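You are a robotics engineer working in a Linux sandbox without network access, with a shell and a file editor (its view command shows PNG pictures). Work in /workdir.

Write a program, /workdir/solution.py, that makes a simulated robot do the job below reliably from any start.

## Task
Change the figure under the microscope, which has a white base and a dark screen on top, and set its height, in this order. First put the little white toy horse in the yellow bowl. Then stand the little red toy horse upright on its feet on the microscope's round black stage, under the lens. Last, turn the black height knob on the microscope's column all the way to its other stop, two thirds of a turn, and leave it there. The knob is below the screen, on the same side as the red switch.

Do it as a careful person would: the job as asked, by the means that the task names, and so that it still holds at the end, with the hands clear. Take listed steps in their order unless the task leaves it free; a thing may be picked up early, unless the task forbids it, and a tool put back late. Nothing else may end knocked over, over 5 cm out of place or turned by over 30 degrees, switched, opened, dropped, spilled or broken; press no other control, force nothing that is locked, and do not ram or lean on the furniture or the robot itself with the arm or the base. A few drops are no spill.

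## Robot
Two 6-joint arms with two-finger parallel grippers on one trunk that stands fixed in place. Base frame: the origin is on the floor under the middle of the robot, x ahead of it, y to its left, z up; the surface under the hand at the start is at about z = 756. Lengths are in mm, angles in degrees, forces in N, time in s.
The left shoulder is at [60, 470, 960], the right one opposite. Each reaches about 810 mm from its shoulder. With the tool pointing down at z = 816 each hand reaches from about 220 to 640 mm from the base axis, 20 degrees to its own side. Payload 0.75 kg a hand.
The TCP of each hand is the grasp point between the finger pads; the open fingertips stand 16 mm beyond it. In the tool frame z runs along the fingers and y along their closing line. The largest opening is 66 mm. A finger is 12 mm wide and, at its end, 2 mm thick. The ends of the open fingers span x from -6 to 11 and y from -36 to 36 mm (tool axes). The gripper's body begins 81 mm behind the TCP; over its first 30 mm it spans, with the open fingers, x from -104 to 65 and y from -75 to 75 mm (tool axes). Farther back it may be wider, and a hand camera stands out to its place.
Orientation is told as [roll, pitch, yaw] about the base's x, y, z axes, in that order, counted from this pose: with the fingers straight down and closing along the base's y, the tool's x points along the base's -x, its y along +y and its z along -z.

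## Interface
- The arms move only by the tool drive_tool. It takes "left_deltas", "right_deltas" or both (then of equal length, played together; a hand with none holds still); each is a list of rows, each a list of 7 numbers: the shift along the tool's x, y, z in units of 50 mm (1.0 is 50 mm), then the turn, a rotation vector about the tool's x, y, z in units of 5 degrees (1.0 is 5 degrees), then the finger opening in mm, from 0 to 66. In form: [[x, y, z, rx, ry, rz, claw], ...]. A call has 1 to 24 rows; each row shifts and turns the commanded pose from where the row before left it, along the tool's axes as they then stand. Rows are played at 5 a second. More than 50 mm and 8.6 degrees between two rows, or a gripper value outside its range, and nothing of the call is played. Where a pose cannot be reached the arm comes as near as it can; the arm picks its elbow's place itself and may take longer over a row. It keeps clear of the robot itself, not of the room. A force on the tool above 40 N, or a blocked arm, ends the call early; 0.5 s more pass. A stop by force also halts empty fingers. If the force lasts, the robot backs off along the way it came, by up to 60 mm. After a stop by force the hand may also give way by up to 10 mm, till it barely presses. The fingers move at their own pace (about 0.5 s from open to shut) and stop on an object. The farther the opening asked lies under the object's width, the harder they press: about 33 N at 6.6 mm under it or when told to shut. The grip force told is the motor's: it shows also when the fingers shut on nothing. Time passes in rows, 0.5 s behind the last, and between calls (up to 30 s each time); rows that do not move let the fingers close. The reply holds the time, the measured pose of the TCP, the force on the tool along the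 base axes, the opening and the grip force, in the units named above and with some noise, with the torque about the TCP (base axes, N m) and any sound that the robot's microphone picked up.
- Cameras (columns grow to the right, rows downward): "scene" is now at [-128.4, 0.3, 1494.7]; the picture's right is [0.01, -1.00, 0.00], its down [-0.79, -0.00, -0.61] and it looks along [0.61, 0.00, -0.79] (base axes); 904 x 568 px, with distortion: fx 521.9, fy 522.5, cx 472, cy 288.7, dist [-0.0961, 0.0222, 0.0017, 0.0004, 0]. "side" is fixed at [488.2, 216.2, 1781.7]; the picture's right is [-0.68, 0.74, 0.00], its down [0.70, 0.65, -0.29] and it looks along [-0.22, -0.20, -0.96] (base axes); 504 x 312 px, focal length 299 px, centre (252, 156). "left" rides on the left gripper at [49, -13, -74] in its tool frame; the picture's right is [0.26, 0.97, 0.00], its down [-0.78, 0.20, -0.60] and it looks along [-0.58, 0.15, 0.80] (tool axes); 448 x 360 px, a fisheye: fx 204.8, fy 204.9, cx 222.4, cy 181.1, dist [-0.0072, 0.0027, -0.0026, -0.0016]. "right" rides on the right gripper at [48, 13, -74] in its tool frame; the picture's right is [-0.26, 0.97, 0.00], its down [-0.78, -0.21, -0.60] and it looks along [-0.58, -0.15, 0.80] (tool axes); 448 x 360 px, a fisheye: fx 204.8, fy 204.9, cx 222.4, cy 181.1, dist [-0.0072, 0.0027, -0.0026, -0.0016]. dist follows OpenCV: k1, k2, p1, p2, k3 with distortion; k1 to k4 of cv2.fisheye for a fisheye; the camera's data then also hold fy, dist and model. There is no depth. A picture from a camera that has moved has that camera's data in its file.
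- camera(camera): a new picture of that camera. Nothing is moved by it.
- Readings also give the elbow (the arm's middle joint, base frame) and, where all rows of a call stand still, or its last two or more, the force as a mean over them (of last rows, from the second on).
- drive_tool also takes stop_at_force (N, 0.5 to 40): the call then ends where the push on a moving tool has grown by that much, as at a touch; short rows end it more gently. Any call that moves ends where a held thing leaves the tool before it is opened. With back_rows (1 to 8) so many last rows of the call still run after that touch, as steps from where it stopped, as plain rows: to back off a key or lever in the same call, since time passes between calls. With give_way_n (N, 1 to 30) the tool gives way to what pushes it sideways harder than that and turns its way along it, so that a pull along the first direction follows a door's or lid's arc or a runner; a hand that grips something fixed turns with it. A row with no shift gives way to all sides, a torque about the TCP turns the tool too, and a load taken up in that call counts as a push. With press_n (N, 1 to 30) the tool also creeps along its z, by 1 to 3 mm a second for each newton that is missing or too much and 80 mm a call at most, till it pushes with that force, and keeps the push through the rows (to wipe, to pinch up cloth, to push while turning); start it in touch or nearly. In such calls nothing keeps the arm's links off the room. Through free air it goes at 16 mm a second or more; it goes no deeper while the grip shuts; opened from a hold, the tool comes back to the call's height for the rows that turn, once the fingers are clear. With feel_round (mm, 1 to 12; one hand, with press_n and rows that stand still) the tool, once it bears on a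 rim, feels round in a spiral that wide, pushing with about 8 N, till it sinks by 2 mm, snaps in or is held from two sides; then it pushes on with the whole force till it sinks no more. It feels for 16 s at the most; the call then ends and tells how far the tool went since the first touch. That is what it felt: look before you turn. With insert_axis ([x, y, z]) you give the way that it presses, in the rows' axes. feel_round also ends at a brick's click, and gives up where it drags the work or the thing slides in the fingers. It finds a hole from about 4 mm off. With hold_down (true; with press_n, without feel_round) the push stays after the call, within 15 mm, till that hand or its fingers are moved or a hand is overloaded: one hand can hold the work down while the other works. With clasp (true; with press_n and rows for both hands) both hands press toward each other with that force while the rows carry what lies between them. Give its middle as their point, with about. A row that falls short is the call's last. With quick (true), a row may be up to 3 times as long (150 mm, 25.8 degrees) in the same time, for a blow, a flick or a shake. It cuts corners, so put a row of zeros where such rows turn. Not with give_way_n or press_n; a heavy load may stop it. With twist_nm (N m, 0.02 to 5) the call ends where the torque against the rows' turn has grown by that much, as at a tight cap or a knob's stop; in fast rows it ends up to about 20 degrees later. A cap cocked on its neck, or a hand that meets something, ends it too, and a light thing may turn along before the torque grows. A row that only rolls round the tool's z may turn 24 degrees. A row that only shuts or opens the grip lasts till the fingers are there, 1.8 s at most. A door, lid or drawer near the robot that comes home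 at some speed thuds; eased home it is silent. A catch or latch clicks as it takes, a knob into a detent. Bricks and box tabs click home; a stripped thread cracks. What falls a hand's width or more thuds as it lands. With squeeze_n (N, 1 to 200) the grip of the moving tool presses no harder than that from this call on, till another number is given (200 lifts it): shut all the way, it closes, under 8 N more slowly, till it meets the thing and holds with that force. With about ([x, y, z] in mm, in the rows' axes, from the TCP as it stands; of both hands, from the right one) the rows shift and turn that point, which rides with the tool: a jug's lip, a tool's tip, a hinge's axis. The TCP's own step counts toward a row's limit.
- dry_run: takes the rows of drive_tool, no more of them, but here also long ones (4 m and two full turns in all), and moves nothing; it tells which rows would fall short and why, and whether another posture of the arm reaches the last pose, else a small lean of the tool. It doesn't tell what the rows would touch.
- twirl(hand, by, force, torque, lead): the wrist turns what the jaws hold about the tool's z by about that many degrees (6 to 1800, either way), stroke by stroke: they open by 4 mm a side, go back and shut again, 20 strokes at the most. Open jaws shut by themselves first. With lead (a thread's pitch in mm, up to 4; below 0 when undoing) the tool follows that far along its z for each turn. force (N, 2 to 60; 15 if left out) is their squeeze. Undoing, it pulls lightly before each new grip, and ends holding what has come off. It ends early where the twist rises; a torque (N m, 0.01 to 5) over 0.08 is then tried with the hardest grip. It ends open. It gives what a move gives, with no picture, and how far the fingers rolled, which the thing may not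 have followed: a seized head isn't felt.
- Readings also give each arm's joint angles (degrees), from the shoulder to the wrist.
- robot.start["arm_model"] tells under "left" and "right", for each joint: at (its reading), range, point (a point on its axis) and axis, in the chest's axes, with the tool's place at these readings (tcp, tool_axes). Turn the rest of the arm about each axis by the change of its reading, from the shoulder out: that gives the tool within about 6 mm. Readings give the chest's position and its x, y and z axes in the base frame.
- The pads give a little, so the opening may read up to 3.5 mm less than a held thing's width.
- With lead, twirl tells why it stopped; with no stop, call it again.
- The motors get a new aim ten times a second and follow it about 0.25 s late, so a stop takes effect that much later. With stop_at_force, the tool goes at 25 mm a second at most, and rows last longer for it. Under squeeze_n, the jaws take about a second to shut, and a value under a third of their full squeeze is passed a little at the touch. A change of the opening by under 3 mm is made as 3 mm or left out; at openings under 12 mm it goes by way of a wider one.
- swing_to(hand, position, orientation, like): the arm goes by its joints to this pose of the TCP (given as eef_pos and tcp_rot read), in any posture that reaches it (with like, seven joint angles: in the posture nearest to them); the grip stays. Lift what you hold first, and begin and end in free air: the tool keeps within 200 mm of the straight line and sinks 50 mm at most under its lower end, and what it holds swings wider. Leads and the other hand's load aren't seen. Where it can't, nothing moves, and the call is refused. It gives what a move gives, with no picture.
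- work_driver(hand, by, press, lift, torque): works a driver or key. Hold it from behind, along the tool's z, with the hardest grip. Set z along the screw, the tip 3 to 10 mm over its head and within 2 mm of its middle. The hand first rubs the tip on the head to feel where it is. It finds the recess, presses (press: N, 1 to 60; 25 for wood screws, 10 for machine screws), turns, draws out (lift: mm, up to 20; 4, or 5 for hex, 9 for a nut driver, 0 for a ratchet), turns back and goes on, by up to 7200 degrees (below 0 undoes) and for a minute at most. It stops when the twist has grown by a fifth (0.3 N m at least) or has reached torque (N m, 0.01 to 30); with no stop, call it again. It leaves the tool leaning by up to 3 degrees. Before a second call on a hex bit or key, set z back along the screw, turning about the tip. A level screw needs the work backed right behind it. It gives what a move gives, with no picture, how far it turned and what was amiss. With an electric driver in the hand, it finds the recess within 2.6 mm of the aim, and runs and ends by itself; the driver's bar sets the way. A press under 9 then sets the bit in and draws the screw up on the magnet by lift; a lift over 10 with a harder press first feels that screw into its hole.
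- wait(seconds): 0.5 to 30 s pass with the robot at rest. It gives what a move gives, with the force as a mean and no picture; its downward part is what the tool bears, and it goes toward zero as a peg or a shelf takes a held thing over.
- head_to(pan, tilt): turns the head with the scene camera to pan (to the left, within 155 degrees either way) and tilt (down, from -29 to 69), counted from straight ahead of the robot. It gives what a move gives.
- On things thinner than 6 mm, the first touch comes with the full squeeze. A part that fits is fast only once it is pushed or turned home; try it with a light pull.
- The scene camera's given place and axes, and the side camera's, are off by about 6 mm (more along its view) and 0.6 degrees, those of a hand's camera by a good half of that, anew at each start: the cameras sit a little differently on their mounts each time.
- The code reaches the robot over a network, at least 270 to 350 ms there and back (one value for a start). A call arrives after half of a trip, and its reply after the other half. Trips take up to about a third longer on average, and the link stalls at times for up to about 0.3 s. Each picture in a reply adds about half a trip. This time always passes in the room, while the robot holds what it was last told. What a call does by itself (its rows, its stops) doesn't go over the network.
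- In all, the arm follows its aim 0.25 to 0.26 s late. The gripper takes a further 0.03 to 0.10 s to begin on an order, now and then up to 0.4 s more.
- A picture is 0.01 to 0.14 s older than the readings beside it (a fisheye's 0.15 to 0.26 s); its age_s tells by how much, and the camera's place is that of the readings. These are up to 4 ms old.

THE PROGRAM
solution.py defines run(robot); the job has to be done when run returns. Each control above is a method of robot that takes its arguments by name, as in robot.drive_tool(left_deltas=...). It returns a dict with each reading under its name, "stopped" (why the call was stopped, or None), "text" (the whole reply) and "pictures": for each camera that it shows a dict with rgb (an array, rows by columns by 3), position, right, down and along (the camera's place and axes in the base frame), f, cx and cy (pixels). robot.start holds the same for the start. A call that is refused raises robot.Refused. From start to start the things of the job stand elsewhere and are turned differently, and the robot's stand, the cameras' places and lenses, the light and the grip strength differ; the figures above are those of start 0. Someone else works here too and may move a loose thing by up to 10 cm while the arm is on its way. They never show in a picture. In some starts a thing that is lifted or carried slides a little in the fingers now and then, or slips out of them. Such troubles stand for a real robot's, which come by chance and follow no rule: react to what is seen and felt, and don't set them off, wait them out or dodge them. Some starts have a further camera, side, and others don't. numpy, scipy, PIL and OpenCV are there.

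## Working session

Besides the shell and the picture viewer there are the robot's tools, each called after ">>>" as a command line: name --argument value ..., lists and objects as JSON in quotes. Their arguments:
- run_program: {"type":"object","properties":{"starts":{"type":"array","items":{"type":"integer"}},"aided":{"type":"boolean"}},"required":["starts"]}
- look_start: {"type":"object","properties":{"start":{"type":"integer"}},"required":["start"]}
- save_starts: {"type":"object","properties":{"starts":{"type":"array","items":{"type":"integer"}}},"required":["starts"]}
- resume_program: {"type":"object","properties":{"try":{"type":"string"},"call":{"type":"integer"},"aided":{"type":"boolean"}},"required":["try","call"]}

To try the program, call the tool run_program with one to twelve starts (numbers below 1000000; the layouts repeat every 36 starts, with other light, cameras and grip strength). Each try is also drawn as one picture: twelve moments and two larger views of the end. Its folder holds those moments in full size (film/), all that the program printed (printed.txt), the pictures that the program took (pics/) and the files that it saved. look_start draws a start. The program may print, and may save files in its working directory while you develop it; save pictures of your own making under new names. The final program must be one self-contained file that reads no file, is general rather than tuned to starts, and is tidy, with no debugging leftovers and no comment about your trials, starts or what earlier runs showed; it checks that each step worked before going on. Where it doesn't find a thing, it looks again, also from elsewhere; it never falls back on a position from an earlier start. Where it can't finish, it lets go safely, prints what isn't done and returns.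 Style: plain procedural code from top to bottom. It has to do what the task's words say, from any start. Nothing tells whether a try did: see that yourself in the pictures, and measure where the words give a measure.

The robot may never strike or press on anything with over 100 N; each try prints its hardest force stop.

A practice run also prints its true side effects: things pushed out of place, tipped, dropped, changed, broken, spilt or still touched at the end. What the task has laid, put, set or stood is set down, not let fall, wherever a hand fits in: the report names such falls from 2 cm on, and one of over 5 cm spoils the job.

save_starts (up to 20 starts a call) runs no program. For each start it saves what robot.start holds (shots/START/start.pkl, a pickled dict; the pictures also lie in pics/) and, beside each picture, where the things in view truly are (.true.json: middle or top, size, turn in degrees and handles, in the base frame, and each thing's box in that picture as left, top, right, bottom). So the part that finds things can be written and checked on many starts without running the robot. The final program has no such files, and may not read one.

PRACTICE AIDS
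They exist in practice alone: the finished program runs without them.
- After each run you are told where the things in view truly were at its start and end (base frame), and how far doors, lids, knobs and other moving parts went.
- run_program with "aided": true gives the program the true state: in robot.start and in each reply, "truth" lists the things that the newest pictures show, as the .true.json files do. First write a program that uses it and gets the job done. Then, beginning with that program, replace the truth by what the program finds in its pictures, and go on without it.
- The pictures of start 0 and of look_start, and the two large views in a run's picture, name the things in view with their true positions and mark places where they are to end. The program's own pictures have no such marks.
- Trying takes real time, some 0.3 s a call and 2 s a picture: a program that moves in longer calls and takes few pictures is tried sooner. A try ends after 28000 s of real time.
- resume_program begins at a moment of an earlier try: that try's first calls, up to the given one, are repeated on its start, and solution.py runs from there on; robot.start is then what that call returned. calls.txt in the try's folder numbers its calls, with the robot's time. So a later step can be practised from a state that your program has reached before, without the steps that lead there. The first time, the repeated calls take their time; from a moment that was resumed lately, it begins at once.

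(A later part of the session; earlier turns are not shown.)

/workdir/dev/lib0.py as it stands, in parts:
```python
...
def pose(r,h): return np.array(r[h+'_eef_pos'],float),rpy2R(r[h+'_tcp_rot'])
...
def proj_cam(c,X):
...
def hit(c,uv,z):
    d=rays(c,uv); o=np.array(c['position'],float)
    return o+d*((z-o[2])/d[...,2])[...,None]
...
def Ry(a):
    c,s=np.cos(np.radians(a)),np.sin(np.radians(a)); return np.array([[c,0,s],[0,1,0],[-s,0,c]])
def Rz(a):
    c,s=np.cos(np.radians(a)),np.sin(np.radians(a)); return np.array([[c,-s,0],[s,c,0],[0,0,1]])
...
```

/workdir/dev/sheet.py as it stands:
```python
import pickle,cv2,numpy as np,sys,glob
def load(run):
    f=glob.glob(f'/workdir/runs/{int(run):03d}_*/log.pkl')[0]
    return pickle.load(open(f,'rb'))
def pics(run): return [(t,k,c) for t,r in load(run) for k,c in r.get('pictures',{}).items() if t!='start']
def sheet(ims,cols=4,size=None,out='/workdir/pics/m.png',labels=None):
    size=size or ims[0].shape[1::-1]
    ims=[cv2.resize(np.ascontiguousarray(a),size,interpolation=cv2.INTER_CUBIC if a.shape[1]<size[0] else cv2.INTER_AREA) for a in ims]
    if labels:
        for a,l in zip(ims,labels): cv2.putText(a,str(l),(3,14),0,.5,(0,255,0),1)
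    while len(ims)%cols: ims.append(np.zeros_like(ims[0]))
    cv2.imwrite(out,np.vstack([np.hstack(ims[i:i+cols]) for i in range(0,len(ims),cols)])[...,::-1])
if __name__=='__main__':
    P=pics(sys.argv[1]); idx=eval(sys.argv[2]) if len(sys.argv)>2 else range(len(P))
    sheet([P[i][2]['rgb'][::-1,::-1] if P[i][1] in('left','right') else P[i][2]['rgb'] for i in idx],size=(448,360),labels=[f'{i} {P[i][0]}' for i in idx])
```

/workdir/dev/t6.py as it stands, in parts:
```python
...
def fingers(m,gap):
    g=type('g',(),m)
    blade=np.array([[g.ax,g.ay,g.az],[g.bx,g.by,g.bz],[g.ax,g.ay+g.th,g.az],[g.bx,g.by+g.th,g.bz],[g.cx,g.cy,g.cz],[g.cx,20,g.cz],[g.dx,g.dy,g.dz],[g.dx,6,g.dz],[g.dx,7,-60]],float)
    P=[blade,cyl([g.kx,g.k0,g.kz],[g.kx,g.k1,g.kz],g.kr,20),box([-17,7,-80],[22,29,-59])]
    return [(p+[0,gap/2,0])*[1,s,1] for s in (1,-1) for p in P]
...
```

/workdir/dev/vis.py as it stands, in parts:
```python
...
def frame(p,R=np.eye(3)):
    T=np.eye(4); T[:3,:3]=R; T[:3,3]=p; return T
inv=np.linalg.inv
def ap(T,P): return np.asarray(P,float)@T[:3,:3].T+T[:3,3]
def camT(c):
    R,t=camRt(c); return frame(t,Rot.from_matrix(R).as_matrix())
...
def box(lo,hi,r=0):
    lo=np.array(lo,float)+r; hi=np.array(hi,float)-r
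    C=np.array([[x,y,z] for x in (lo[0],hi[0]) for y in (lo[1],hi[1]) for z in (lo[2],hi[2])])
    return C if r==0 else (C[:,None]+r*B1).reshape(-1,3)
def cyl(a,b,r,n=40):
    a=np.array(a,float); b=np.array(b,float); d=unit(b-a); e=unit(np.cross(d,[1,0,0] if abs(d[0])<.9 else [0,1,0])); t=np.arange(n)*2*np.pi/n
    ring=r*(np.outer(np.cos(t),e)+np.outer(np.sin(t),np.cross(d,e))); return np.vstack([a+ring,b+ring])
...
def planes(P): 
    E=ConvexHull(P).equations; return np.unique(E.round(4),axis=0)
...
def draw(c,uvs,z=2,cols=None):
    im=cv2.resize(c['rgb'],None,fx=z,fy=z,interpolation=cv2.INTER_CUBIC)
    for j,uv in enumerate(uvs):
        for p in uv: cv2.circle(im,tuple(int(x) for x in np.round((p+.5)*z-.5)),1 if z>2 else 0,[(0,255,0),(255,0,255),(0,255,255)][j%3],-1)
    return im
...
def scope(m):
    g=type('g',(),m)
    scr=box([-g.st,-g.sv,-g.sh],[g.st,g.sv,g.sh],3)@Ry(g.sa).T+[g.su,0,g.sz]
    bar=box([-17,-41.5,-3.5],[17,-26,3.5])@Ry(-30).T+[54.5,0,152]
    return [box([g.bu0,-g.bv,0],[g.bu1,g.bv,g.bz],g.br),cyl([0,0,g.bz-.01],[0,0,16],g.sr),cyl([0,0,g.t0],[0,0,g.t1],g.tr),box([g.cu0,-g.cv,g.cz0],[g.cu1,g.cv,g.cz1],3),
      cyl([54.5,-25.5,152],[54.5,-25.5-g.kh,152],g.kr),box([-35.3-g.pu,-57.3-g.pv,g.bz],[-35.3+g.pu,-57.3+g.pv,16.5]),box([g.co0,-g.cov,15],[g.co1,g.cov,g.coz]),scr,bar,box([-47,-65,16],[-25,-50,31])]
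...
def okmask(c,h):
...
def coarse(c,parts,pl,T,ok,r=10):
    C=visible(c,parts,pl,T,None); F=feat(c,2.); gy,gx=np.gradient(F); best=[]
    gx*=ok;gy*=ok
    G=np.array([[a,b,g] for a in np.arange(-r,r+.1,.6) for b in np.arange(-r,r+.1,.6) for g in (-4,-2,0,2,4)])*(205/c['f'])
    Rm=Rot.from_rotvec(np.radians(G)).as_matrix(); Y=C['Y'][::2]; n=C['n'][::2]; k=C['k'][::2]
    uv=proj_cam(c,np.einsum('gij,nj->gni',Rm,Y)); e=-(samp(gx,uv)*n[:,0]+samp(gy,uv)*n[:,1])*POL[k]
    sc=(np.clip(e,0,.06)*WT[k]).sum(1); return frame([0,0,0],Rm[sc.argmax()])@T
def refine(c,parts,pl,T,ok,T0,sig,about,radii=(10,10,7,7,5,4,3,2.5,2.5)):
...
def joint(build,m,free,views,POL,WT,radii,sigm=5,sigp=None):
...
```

```bash
cd /workdir/dev; cat > t9.py <<'E'
from vis import *
P=pics(5); W=frame([491.2,-27.4,756],Rz(-29.6)); m=pickle.load(open('m.pkl','rb')); parts=scope(m); pl=[planes(p) for p in parts]
TT={}
for i in (1,2,3,8,9,10,11,12,5):
    t,h,c=P[i]; T0=inv(camT(c))@W; ok=okmask(c,h)
    T=coarse(c,parts,pl,T0,ok); TT[i]=refine(c,parts,pl,T,ok,T0,[16]*3+[6]*3,np.array([0,0,90.]),radii=(12,12,10,10,10,7,7,5,4,3,2.5,2.5))[0]
ims=[]
a,b=np.meshgrid(np.arange(-25,25,.25),np.arange(-25,25,.25))
for v in (-40,-42,-44):
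    o=[]
    for i in (2,9,10,11,12):
        X=np.stack([a,0*a+v,-b],-1)@Ry(-30).T+[54.5,0,152]; uv=proj_cam(P[i][2],ap(TT[i],X)).astype(np.float32)
        im=cv2.remap(P[i][2]['rgb'],uv[...,0],uv[...,1],cv2.INTER_CUBIC); g=im[...,2].astype(float)*(np.hypot(a+8,b*1.6)<8); g=np.maximum(g-.6*g.max(),0); o.append(((g*a).sum()/g.sum(),(g*b).sum()/g.sum()))
        if v==-42: im[::20,::20]=(0,255,0); ims.append(im)
    print(v,np.array(o).ravel())
# bowl
B0=dict(r0=22,r1=33,r2=45,r3=52,r4=54.5)
def bowl(m): return [np.vstack([cyl([0,0,z],[0,0,z+.01],m[k],48)[:48] for k,z in zip(B0,(0,10,25,40,51))])]
def yel(c):
    a=ndimage.gaussian_filter(c['rgb'].astype(np.float32),(.7,.7,0))+10; return (a[...,1]-a[...,2])/a[...,1]-(a[...,0]-a[...,1])/a[...,0]
V=[]
for i in (1,2,3,11):
    T=TT[i]@inv(W)@frame([455,268,756]); V.append(dict(c=P[i][2],F=yel(P[i][2]),ok=okmask(P[i][2],'right'),T=T,about=T[:3,3]))
print(joint(bowl,B0,['r0','r1','r2','r3'],V,np.ones(1),np.ones(1),[5]*4+[3]*4))
for v in V[:3]:
    u=(proj_cam(v['c'],ap(v['T'],[0,0,25]))*4).astype(int); ims.append(cv2.getRectSubPix(draw(v['c'],[v['C']['uv']],4),(280,280),tuple(map(float,u)))[::-1,::-1])
sheet(ims,cols=8,size=(200,200)); top=cv2.imread('../pics/m.png')
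s=pickle.load(open('../shots/0/start.pkl','rb')); c=s['pictures']['scene']; d=s['pictures']['side']
for z in (800,820,833,850): print(z,hit(c,[[60,406],[470,408],[893,402]],z)[:,:2].ravel(),hit(d,[[415,260],[200,58]],z)[:,:2].ravel())
print('table',hit(c,[[165,357],[470,357],[890,352]],756))
from t6 import fingers
fm,cams=pickle.load(open('f.pkl','rb')); L=load(3); ims=[]
d405=box([-21,-21,-23],[21,21,0])@Ry(25).T+[-82.5,0,-104.6]
for k,(t,r) in enumerate(L):
    if 'right_eef_pos' in r: rr=r
    if t in('s1','s2') and 'scene' in r['pictures']:
        c=r['pictures']['scene']; G=fingers(fm,rr['right_finger_gap'])+[d405,box([-30,-75,-100],[30,75,-81]),box([-8,-8,-17],[8,8,-1])@inv(cams[(0,'right')][0])[:3,:3].T+[49,13,-74]]
        T0=inv(camT(c))@frame(*pose(rr,'right')); v=dict(c=c,F=ndimage.gaussian_filter(c['rgb'][...,0]/255.,.7),ok=np.ones(c['rgb'].shape[:2]),T=T0,about=T0[:3,3])
        joint(lambda m:G,{},[],[v],-np.ones(9),np.ones(9),[10,8,8,5,5,3,3])
        u=proj_cam(c,ap(v['T'],[-30,0,-80]))*4; ims.append(cv2.getRectSubPix(draw(c,[v['C']['uv']],4),(800,700),tuple(map(float,u))))
sheet(ims,cols=2); cv2.imwrite('../pics/m.png',np.vstack([top,cv2.imread('../pics/m.png')]))
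E
python t9.py
```

```text
-40 [ -4.73  -1.25  -6.95  -1.01  -9.35  -2.23 -10.22  -0.41  -5.89   0.5 ]
-42 [ -5.66  -0.86  -7.5   -0.71  -9.46  -1.57 -10.03  -0.34  -6.64   0.39]
-44 [-6.57 -0.47 -8.06 -0.42 -9.47 -0.91 -9.79 -0.27 -7.69  0.28]
w 0.48521573592630823 rms 0.3770118459240544
{'r0': np.float64(23.757937121586078), 'r1': np.float64(33.17717616594286), 'r2': np.float64(48.95550967831191), 'r3': np.float64(52.82889905058828), 'r4': 54.5}
800 [ 185.21  626.48  195.39    5.03  198.91 -639.01] [ 171.4   612.87  111.38 -401.06]
820 [ 176.18  608.45  186.07    4.9   189.49 -620.6 ] [ 177.86  604.78  119.06 -388.48]
833 [ 170.31  596.74  180.01    4.81  183.36 -608.64] [ 182.05  599.53  124.05 -380.31]
850 [ 162.64  581.41  172.09    4.69  175.35 -593.  ] [ 187.54  592.66  130.57 -369.62]
table [[ 299.14  518.89  756.  ]
 [ 305.76    6.04  756.  ]
 [ 313.44 -720.92  756.  ]]
w 0.10624072850659487 rms 0.5625566963251232
w 0.1323575537279676 rms 0.5542255327196487
```

View /workdir/pics/m.png

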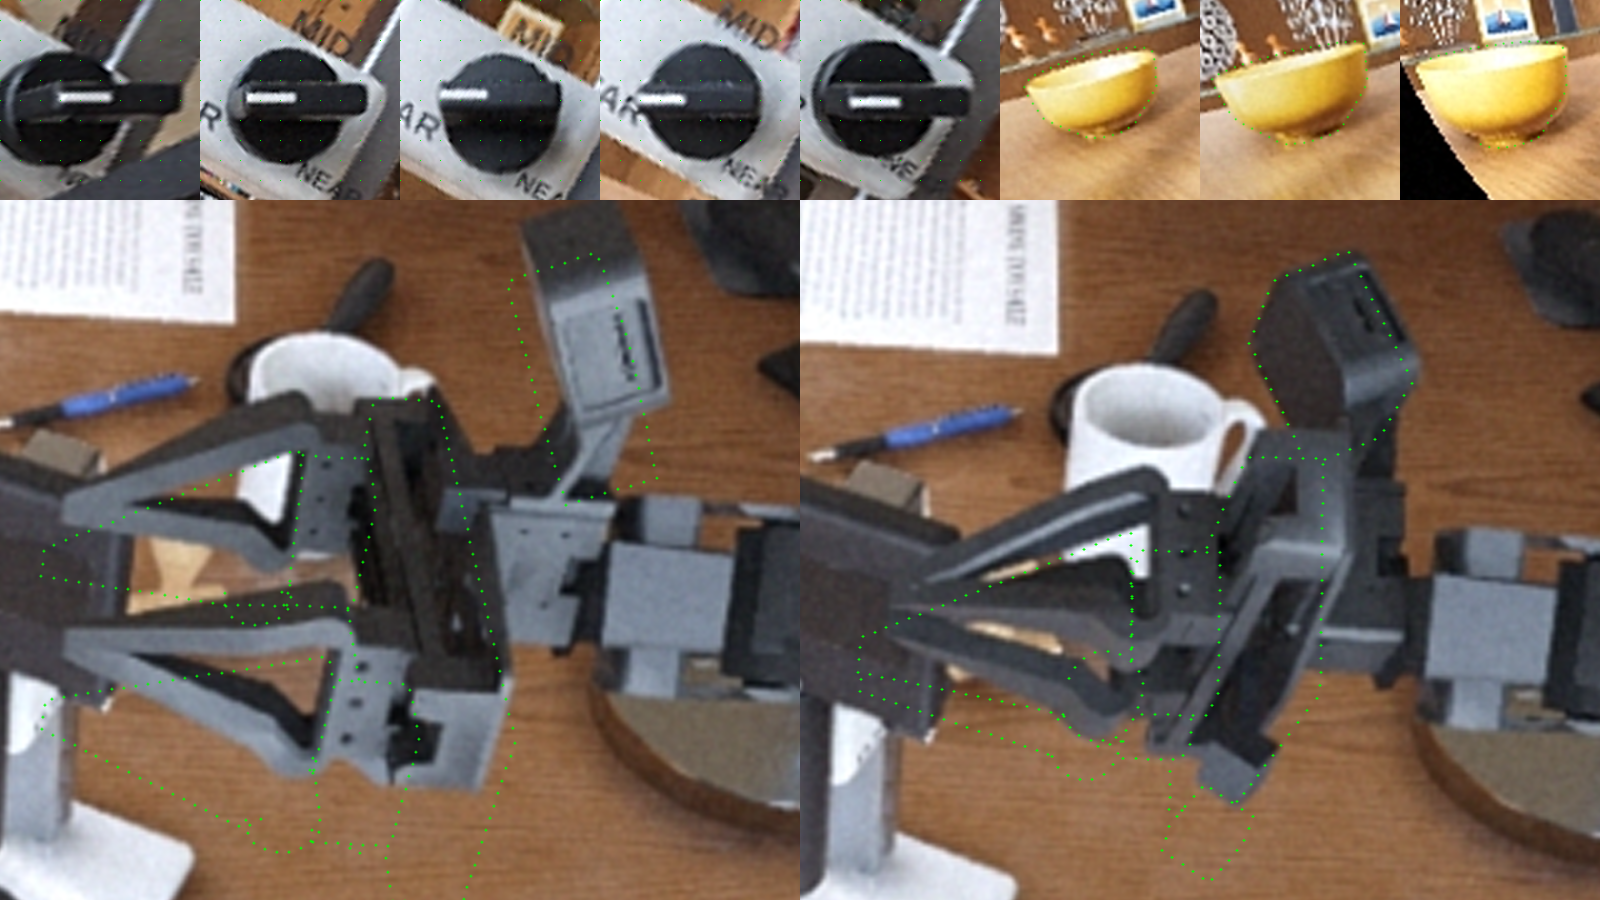

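```bash
cd /workdir; ls; ls dev runs shots; cat dev/lib0.py
```

```text
dev
pics
runs
shots
solution.py
start0
tab.py
dev:
S.pkl
e1.py
e2.py
e3.py
f.pkl
h.pkl
lib0.py
m.pkl
sheet.py
t0.py
t1.py
t2.py
t3.py
t4.py
t5.py
t6.py
t7.py
t8.py
t9.py
vis.py

runs:
003_start0
004_start0
005_start2
006_start2
007_start2
008_start2

shots:
0
1
10
11
12
13
14
15
16
17
18
19
2
20
21
22
23
24
25
3
4
5
6
7
8
9
import numpy as np, cv2, pickle, time
from scipy.spatial.transform import Rotation as Rot
R0=np.diag([-1.,1.,-1.])
def unit(v):
    v=np.asarray(v,float); return v/np.linalg.norm(v)
def rv(v): return Rot.from_rotvec(np.radians(v)).as_matrix()
def logr(R): return np.degrees(Rot.from_matrix(R).as_rotvec())
def rpy2R(r): return Rot.from_euler('xyz',r,degrees=True).as_matrix()@R0
def R2rpy(R): return Rot.from_matrix(R@R0).as_euler('xyz',degrees=True)
def aim(az,dip,roll=0):
    return rv([0,0,az])@rv([0,dip-90,0])@R0@rv([0,0,roll])
def pose(r,h): return np.array(r[h+'_eef_pos'],float),rpy2R(r[h+'_tcp_rot'])
def fk(start,h,q,full=False):
    m=start['arm_model'][h]; C=np.array(start['chest axes']).T; c=np.array(start['chest position'])
    R=C.copy(); t=c.copy(); P=[];A=[]
    for i in range(7):
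        a=np.array(m['axis'][i]); p=np.array(m['point'][i])
        P.append(R@p+t); A.append(R@a)
        Ri=cv2.Rodrigues(a*np.radians(q[i]-m['at'][i]))[0]
        t=t+R@(p-Ri@p); R=R@Ri
    p=R@np.array(m['tcp'])+t; Rt=R@np.array(m['tool_axes']).T
    return (p,Rt,np.array(P),np.array(A)) if full else (p,Rt)
def ik(start,h,p,R,q0,n=60):
    q=np.array(q0,float); rng=np.array(start['arm_model'][h]['range'])
    for _ in range(n):
        pp,RR,P,A=fk(start,h,q,True)
        e=np.r_[p-pp,200*np.radians(logr(R@RR.T))]
        if np.linalg.norm(e)<.05: break
        J=np.vstack([np.cross(A,pp-P).T,200*A.T])
        d=np.degrees(J.T@np.linalg.solve(J@J.T+25*np.eye(6),e))
        q=np.clip(q+d*min(1,20/max(abs(d).max(),1e-9)),rng[:,0],rng[:,1])
    return q,np.linalg.norm(e)
def camRt(c): return np.array([c['right'],c['down'],c['along']],float).T,np.array(c['position'],float)
def proj_cam(c,X):
    X=np.asarray(X,float); x,y,z=X[...,0],X[...,1],X[...,2]; d=c.get('dist',[0]*5)
    if c.get('model')=='fisheye':
        r=np.hypot(x,y)+1e-12; t=np.arctan2(r,z); t2=t*t
        s=t*(1+t2*(d[0]+t2*(d[1]+t2*(d[2]+t2*d[3]))))/r; u,v=x*s,y*s
    else:
        a,b=x/z,y/z; r2=a*a+b*b; k=1+r2*(d[0]+r2*(d[1]+r2*d[4]))
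        u=a*k+2*d[2]*a*b+d[3]*(r2+2*a*a); v=b*k+d[2]*(r2+2*b*b)+2*d[3]*a*b
    return np.stack([c['f']*u+c['cx'],c.get('fy',c['f'])*v+c['cy']],-1)
def proj(c,P):
    R,t=camRt(c); return proj_cam(c,(np.asarray(P,float)-t)@R)
def rays(c,uv):
    uv=np.asarray(uv,float); K=np.array([[c['f'],0,c['cx']],[0,c.get('fy',c['f']),c['cy']],[0,0,1]]); d=np.array(c.get('dist',[0.]*5),float)
    if c.get('model')=='fisheye':
        a=(uv.reshape(-1,2)-K[:2,2])/np.diag(K)[:2]; rd=np.linalg.norm(a,axis=1)+1e-12; t=rd.copy()
        for _ in range(8):
            t2=t*t; t=np.minimum(rd/(1+t2*(d[0]+t2*(d[1]+t2*(d[2]+t2*d[3])))),1.6)
        X=np.c_[a*(np.sin(t)/rd)[:,None],np.cos(t)]
    else:
        a=cv2.undistortPoints(uv.reshape(-1,1,2),K,d).reshape(-1,2); X=np.c_[a,np.ones(len(a))]; X/=np.linalg.norm(X,axis=1)[:,None]
    return (X@camRt(c)[0].T).reshape(uv.shape[:-1]+(3,))
def hit(c,uv,z):
    d=rays(c,uv); o=np.array(c['position'],float)
    return o+d*((z-o[2])/d[...,2])[...,None]
LOG=[]
def rec(tag,r,show=None):
    LOG.append((tag,r))
    if show:
        h=show
        print(tag,'t',r['time'],r[h+'_eef_pos'],r[h+'_tcp_rot'],'F',r[h+'_ft_force'],'M',r[h+'_moment'],'gap',r[h+'_finger_gap'],r[h+'_gripper_force'],'q',r[h+'_joint angles'],r['stopped'],list(r.get('pictures',{})))
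    return r
def dump(): pickle.dump(LOG,open('log.pkl','wb'))
def rows_to(p0,Ra,p1,Rb,gap,step=25,turn=7,hold=0):
    w=logr(Ra.T@Rb); n=int(max(1,np.ceil(np.linalg.norm(p1-p0)/step),np.ceil(np.linalg.norm(w)/turn)))
    rows=[];R=Ra
    for i in range(n):
        rows.append([float(x) for x in np.r_[R.T@(p1-p0)/n/50,w/n/5,gap]]); R=R@rv(w/n)
    return rows+[[0,0,0,0,0,0,gap]]*hold
import warnings; warnings.filterwarnings('ignore')
class D:
    def __init__(s,robot):
        s.robot=robot; s.r=rec('start',robot.start); s.cmd={h:pose(s.r,h) for h in ('left','right')}; s.gap={'left':66,'right':66}
    def go(s,h,p,R,gap=None,tag='',step=25,turn=7,hold=0,**k):
        gap=s.gap[h] if gap is None else gap; s.gap[h]=gap
        p=np.array(p,float); rows=rows_to(*s.cmd[h],p,R,gap,step,turn,hold)
        for i in range(0,len(rows),24):
            r=s.robot.drive_tool(**{h+'_deltas':rows[i:i+24]},**k)
        s.cmd[h]=(p,R); s.r=rec(tag,r,h); pm,Rm=pose(r,h); print('   err',(pm-p).round(1),logr(Rm@R.T).round(1)); return r
    def pic(s,c,tag=''): return rec(tag,s.robot.camera(camera=c))
    def swing(s,h,p,R,q0=(40,40,0,100,0,-40,0),tag='swing'):
        p=np.array(p,float); q,e=ik(s.robot.start,h,p,R,q0); print('ik',q.round(),round(e,1))
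        s.r=rec(tag,s.robot.swing_to(hand=h,position=list(p),orientation=list(R2rpy(R)),like=list(q)),h); s.cmd[h]=(p,R)
LIM=np.array([[-175,175],[-104,70],[0,0],[2,178],[-175,175],[-105,126],[-175,175.]])
def Ry(a):
    c,s=np.cos(np.radians(a)),np.sin(np.radians(a)); return np.array([[c,0,s],[0,1,0],[-s,0,c]])
def Rz(a):
    c,s=np.cos(np.radians(a)),np.sin(np.radians(a)); return np.array([[c,-s,0],[s,c,0],[0,0,1]])
def wrap(a): return (np.asarray(a)+180)%360-180
def aik(h,p,R):
    s=-1 if h=='left' else 1
    w=np.asarray(p)-199.7*R[:,2]-[60,-s*470,960]
    az=np.degrees(np.arctan2(w[1],w[0])); r=np.hypot(w[0],w[1]); d=np.hypot(r,w[2]); L1=np.hypot(59.55,300)
    if d>L1+299: return []
    up=np.degrees(np.arctan2(r,w[2])-np.arccos((L1**2+d*d-9e4)/(2*L1*d))); fore=np.degrees(np.arctan2(r,w[2])+np.arccos((9e4+d*d-L1**2)/(600*d)))
    q2=up-np.degrees(np.arctan2(59.55,300)); M=(Rz(az)@Ry(fore)).T@R; out=[]
    for b in (1,-1):
        q5=np.degrees(np.arctan2(b*M[1,2],b*M[0,2])); q6=b*np.degrees(np.arccos(np.clip(M[2,2],-1,1))); q7=np.degrees(np.arctan2(b*M[2,1],-b*M[2,0]))
        out.append(np.array([s*az,q2,0,fore-q2,s*q5,q6,s*q7]))
    return out
def afk(h,q):
    s=-1 if h=='left' else 1
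    A=Rz(s*q[0]); F=A@Ry(q[1]+q[3]); R=F@Rz(s*q[4])@Ry(q[5])@Rz(s*q[6])
    return np.array([60,-s*470,960])+A@Ry(q[1])@[59.55,0,300]+300*F[:,2]+199.7*R[:,2],R
def inlim(q,m=3): return np.all(np.delete((q>LIM[:,0]+m)&(q<LIM[:,1]-m),2))
def line_ok(h,q,p0,Ra,p1,Rb):
    w=logr(Ra.T@Rb); n=int(max(2,np.linalg.norm(p1-p0)/10,np.linalg.norm(w)/3))
    for t in np.linspace(0,1,n+1):
        S=aik(h,p0+t*(p1-p0),Ra@rv(w*t))
        if not S: return False
        k=min(S,key=lambda x:abs(x-q).max())
        if abs(k-q).max()>20 or not inlim(k): return False
        q=k
    return True
def mv(d,h,p,R,**k):
    p=np.array(p,float); q=np.array(d.r[h+'_joint angles'])
    if not line_ok(h,q,*d.cmd[h],p,R):
        S=[x for x in aik(h,p,R) if inlim(x)]
        x=min(S,key=lambda x:abs(x[4])+abs(x[6])); print('SWING',q,x.round())
        d.swing(h,p,R,x)
    return d.go(h,p,R,**k)
def jmove(d,h,p,R,branch=1):
    p=np.array(p,float); a=min(aik(h,*d.cmd[h]),key=lambda x:abs(x-d.r[h+'_joint angles']).max()); b=aik(h,p,R)[branch]
    rows=[]; pa,Ra=d.cmd[h]; n=int(abs(b-a).max()/5)+1
    for t in np.linspace(0,1,n+1)[1:]:
        pb,Rb=afk(h,a+t*(b-a)); rows+=rows_to(pa,Ra,pb,Rb,d.gap[h],45,8.4); pa,Ra=pb,Rb
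    for i in range(0,len(rows),24): r=d.robot.drive_tool(**{h+'_deltas':rows[i:i+24]})
    d.cmd[h]=(p,R); d.r=rec('jmove',r); import sys; sys.stdout.write(f'jmove {a.round()} {b.round()} {r[h+"_joint angles"]} {len(rows)} {r["time"]} {r["stopped"]}\n')
```

```bash
cd /workdir; cat dev/vis.py; cat dev/sheet.py; cat tab.py
```

```text
from lib0 import *
from sheet import *
from scipy import ndimage
np.set_printoptions(precision=2,suppress=True,linewidth=200)
def frame(p,R=np.eye(3)):
    T=np.eye(4); T[:3,:3]=R; T[:3,3]=p; return T
inv=np.linalg.inv
def ap(T,P): return np.asarray(P,float)@T[:3,:3].T+T[:3,3]
def camT(c):
    R,t=camRt(c); return frame(t,Rot.from_matrix(R).as_matrix())
def sph(n):
    i=np.arange(n)+.5; z=1-2*i/n; a=i*np.pi*(3-5**.5); r=np.sqrt(1-z*z); return np.c_[r*np.cos(a),r*np.sin(a),z]
B1=sph(60); B2=sph(400)
def box(lo,hi,r=0):
    lo=np.array(lo,float)+r; hi=np.array(hi,float)-r
    C=np.array([[x,y,z] for x in (lo[0],hi[0]) for y in (lo[1],hi[1]) for z in (lo[2],hi[2])])
    return C if r==0 else (C[:,None]+r*B1).reshape(-1,3)
def cyl(a,b,r,n=40):
    a=np.array(a,float); b=np.array(b,float); d=unit(b-a); e=unit(np.cross(d,[1,0,0] if abs(d[0])<.9 else [0,1,0])); t=np.arange(n)*2*np.pi/n
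    ring=r*(np.outer(np.cos(t),e)+np.outer(np.sin(t),np.cross(d,e))); return np.vstack([a+ring,b+ring])
def outline(c,X,spacing=3):
    d=X/np.linalg.norm(X,axis=1)[:,None]; m=unit(d.mean(0))
    for _ in range(20):
        k=np.argmin(d@m)
        if d[k]@m>.2: break
        m=unit(m+.15*d[k])
    e=unit(np.cross(m,[.3,.9,.1])); g=np.c_[d@e,d@np.cross(m,e)]/np.maximum(d@m,.02)[:,None]
    h=cv2.convexHull((g*1000).astype(np.float32),returnPoints=False)[:,0]; h=np.r_[h,h[0]]
    s=np.r_[0,np.cumsum(np.linalg.norm(np.diff(d[h],axis=0),axis=1))]*c['f']
    t=np.interp(np.linspace(0,s[-1],max(8,int(s[-1]/spacing)),endpoint=False),s,np.arange(len(h)))
    i=t.astype(int); return h[i],h[i+1],(t-i)[:,None]
def contour(c,parts,T,spacing=3):
    out=[]; polys=[]
    for k,P in enumerate(parts):
        X=ap(T,P); a,b,w=outline(c,X,spacing); Y=X[a]*(1-w)+X[b]*w; uv=proj_cam(c,Y)
        tg=np.roll(uv,-1,0)-np.roll(uv,1,0); n=np.c_[tg[:,1],-tg[:,0]]/(np.linalg.norm(tg,axis=1)[:,None]+1e-9)
        out.append(dict(k=np.full(len(a),k),a=a,b=b,w=w,Y=Y,uv=uv,n=n)); polys.append(uv)
    return {k:np.concatenate([o[k] for o in out]) for k in out[0]},polys
from scipy.spatial import ConvexHull
def planes(P): 
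    E=ConvexHull(P).equations; return np.unique(E.round(4),axis=0)
def hidden(Y,T,parts_pl,own,grow=0):
    Ti=inv(T); o=Ti[:3,3]; D=ap(Ti,Y)-o; hid=np.zeros(len(Y),bool)
    for k,E in enumerate(parts_pl):
        den=D@E[:,:3].T; t=-(E[:,:3]@o+E[:,3]-grow)/np.where(abs(den)<1e-9,1e-9,den)
        t0=np.where(den<0,t,-9).max(1); t1=np.where(den>=0,t,9).min(1)
        hid|=(t0<t1)&(t0<.985)&(t1>0)&(own!=k)
    return hid
def samp(F,uv): return ndimage.map_coordinates(F,[uv[...,1],uv[...,0]],order=1,mode='nearest')
def draw(c,uvs,z=2,cols=None):
    im=cv2.resize(c['rgb'],None,fx=z,fy=z,interpolation=cv2.INTER_CUBIC)
    for j,uv in enumerate(uvs):
        for p in uv: cv2.circle(im,tuple(int(x) for x in np.round((p+.5)*z-.5)),1 if z>2 else 0,[(0,255,0),(255,0,255),(0,255,255)][j%3],-1)
    return im
M0=dict(bu0=-60,bu1=110,bv=75,bz=15,br=4,sr=35,tr=18,t0=85,t1=190,cu0=18,cu1=85,cv=25,cz0=130,cz1=174,kr=17,kh=4,pu=15,pv=11,co0=60,co1=84,cov=12,coz=240,sv=75,su=0,sz=240,sh=50,st=7,sa=12)
def scope(m):
    g=type('g',(),m)
    scr=box([-g.st,-g.sv,-g.sh],[g.st,g.sv,g.sh],3)@Ry(g.sa).T+[g.su,0,g.sz]
    bar=box([-17,-41.5,-3.5],[17,-26,3.5])@Ry(-30).T+[54.5,0,152]
    return [box([g.bu0,-g.bv,0],[g.bu1,g.bv,g.bz],g.br),cyl([0,0,g.bz-.01],[0,0,16],g.sr),cyl([0,0,g.t0],[0,0,g.t1],g.tr),box([g.cu0,-g.cv,g.cz0],[g.cu1,g.cv,g.cz1],3),
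      cyl([54.5,-25.5,152],[54.5,-25.5-g.kh,152],g.kr),box([-35.3-g.pu,-57.3-g.pv,g.bz],[-35.3+g.pu,-57.3+g.pv,16.5]),box([g.co0,-g.cov,15],[g.co1,g.cov,g.coz]),scr,bar,box([-47,-65,16],[-25,-50,31])]
POL=np.array([1,-1,-1,1,-1,-1,0,-1,-1,0]); WT=np.array([1,2,1,1,2,1,0,.7,0,0])
def feat(c,s=1.): return ndimage.gaussian_filter(np.sqrt(c['rgb'].astype(np.float32)@np.float32([.15,.3,.55])/255),s)
def search(F,uv,n,pol,r,sig=None):
    s=np.arange(-r,r+.01,.5); P=uv[:,None]+s[None,:,None]*n[:,None]
    g=samp(F,P-n[:,None])-samp(F,P+n[:,None]); g=np.where(pol[:,None]==0,abs(g),g*pol[:,None])
    pk=(g[:,1:-1]>=g[:,:-2])&(g[:,1:-1]>=g[:,2:])
    sc=np.where(pk,g[:,1:-1],0)*np.exp(-.5*(s[1:-1]/(r*.7))**2); i=sc.argmax(1)+1; j=np.arange(len(i))
    a,b,c=g[j,i-1],g[j,i],g[j,i+1]
    return s[i]+.5*np.clip(.5*(a-c)/np.minimum(a-2*b+c,-1e-6),-1,1),np.where(sc.max(1)>0,b,0)
def twist(x,about): return frame(about+x[:3],rv(x[3:]))@frame(-about)
def okmask(c,h):
    m=np.ones(c['rgb'].shape[:2],np.uint8)
    if h in('left','right'):
        m[:]=0; cv2.circle(m,(222,181),218,1,-1)
        for P in ([[160,145],[170,165],[150,360],[0,360],[10,215],[70,208]],[[282,115],[448,130],[448,360],[345,330],[280,150]]):
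            P=np.array(P); 
            if h=='left': P[:,0]=445-P[:,0]
            cv2.fillPoly(m,[P],0)
    m[:3]=0;m[-3:]=0;m[:,:3]=0;m[:,-3:]=0
    return m.astype(np.float32)
def visible(c,parts,pl,T,ok):
    C,_=contour(c,parts,T); keep=(C['Y'][:,2]>10)&~hidden(C['Y'],T,pl,C['k'])
    if ok is not None: keep&=samp(ok,C['uv'])>.9
    return {k:v[keep] for k,v in C.items()}
def coarse(c,parts,pl,T,ok,r=10):
    C=visible(c,parts,pl,T,None); F=feat(c,2.); gy,gx=np.gradient(F); best=[]
    gx*=ok;gy*=ok
    G=np.array([[a,b,g] for a in np.arange(-r,r+.1,.6) for b in np.arange(-r,r+.1,.6) for g in (-4,-2,0,2,4)])*(205/c['f'])
    Rm=Rot.from_rotvec(np.radians(G)).as_matrix(); Y=C['Y'][::2]; n=C['n'][::2]; k=C['k'][::2]
    uv=proj_cam(c,np.einsum('gij,nj->gni',Rm,Y)); e=-(samp(gx,uv)*n[:,0]+samp(gy,uv)*n[:,1])*POL[k]
    sc=(np.clip(e,0,.06)*WT[k]).sum(1); return frame([0,0,0],Rm[sc.argmax()])@T
def refine(c,parts,pl,T,ok,T0,sig,about,radii=(10,10,7,7,5,4,3,2.5,2.5)):
    F=feat(c)
    for r in radii:
        C=visible(c,parts,pl,T,ok); d,g=search(F,C['uv'],C['n'],POL[C['k']],r); w0=np.clip(g/.12,0,1)**2*WT[C['k']]
        J=np.stack([((proj_cam(c,ap(twist(e*.01,about),C['Y']))-C['uv'])*C['n']).sum(1)/.01 for e in np.eye(6)],1)
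        E=frame(-about)@T@inv(T0)@frame(about); x0=np.r_[E[:3,3],logr(E[:3,:3])]; x=np.zeros(6); L=np.diag(4/np.array(sig,float)**2)
        for _ in range(5):
            w=w0/(1+((d-J@x)/(r/4))**2)**2; x=np.linalg.solve(J.T@(J*w[:,None])+L,J.T@(w*d)-L@x0)
        T=twist(x,about)@T
    return T,C,d,w
def joint(build,m,free,views,POL,WT,radii,sigm=5,sigp=None):
    # views: dict(c,F,ok,T,about)
    m=dict(m); n=len(free)
    for r in radii:
        parts=build(m); pl=[planes(p) for p in parts]; dP=[[ (a-b)/.01 for a,b in zip(build({**m,k:m[k]+.01}),parts)] for k in free]
        off=np.r_[0,np.cumsum([len(p) for p in parts])]; dP=[np.vstack(x) for x in dP]
        Js=[];ds=[];ws=[]
        for j,v in enumerate(views):
            c=v['c']; C=visible(c,parts,pl,v['T'],v['ok']); d,g=search(v['F'],C['uv'],C['n'],POL[C['k']],r); v['C']=C
            f=lambda Y:((proj_cam(c,Y)-C['uv'])*C['n']).sum(1)/.01
            J=np.zeros((len(d),n+6*len(views)))
            for i,D in enumerate(dP): J[:,i]=f(C['Y']+.01*(D[off[C['k']]+C['a']]*(1-C['w'])+D[off[C['k']]+C['b']]*C['w'])@v['T'][:3,:3].T)
            for i,e in enumerate(np.eye(6)): J[:,n+6*j+i]=f(ap(twist(e*.01,v['about']),C['Y']))
            Js.append(J);ds.append(d);ws.append(np.clip(g/.12,0,1)**2*WT[C['k']])
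        J=np.vstack(Js);d=np.concatenate(ds);w0=np.concatenate(ws); x=np.zeros(J.shape[1])
        for _ in range(6):
            w=w0/(1+((d-J@x)/(r/3))**2)**2; x=np.linalg.solve(J.T@(J*w[:,None])+np.eye(len(x))*.5,J.T@(w*d))
        for i,k in enumerate(free): m[k]+=x[i]
        for j,v in enumerate(views): v['T']=twist(x[n+6*j:n+6*j+6],v['about'])@v['T']
    print('w',w.mean(),'rms',np.sqrt((w*(d-J@x)**2).sum()/w.sum()))
    return m
import pickle,cv2,numpy as np,sys,glob
def load(run):
    f=glob.glob(f'/workdir/runs/{int(run):03d}_*/log.pkl')[0]
    return pickle.load(open(f,'rb'))
def pics(run): return [(t,k,c) for t,r in load(run) for k,c in r.get('pictures',{}).items() if t!='start']
def sheet(ims,cols=4,size=None,out='/workdir/pics/m.png',labels=None):
    size=size or ims[0].shape[1::-1]
    ims=[cv2.resize(np.ascontiguousarray(a),size,interpolation=cv2.INTER_CUBIC if a.shape[1]<size[0] else cv2.INTER_AREA) for a in ims]
    if labels:
        for a,l in zip(ims,labels): cv2.putText(a,str(l),(3,14),0,.5,(0,255,0),1)
    while len(ims)%cols: ims.append(np.zeros_like(ims[0]))
    cv2.imwrite(out,np.vstack([np.hstack(ims[i:i+cols]) for i in range(0,len(ims),cols)])[...,::-1])
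if __name__=='__main__':
    P=pics(sys.argv[1]); idx=eval(sys.argv[2]) if len(sys.argv)>2 else range(len(P))
    sheet([P[i][2]['rgb'][::-1,::-1] if P[i][1] in('left','right') else P[i][2]['rgb'] for i in idx],size=(448,360),labels=[f'{i} {P[i][0]}' for i in idx])
import json,glob,pickle,sys,os
import numpy as np
def truth(s):
    th={}
    for f in glob.glob(f'shots/{s}/pics/*.true.json'):
        for t in json.load(open(f))['things']:
            n=t['name']
            if n=='toy horse': n='white' if t['centre'][2]>790 else 'red'
            th[n]=t
    return th
if __name__=='__main__':
  for s in sorted(int(x) for x in os.listdir('shots')):
    t=truth(s); st=np.array(t['coin microscope stage']['top'])
    print(s,st[:2],t['coin microscope stage']['yaw'],'W',(t['white']['centre']-st)[:2],t['white']['yaw'],'R',t['red']['centre'][:2],(t['red']['centre']-st)[:2],t['red']['yaw'],t['red']['tilt'],'B',t['trinket bowl']['centre'][:2],(t['trinket bowl']['centre']-st)[:2])
```

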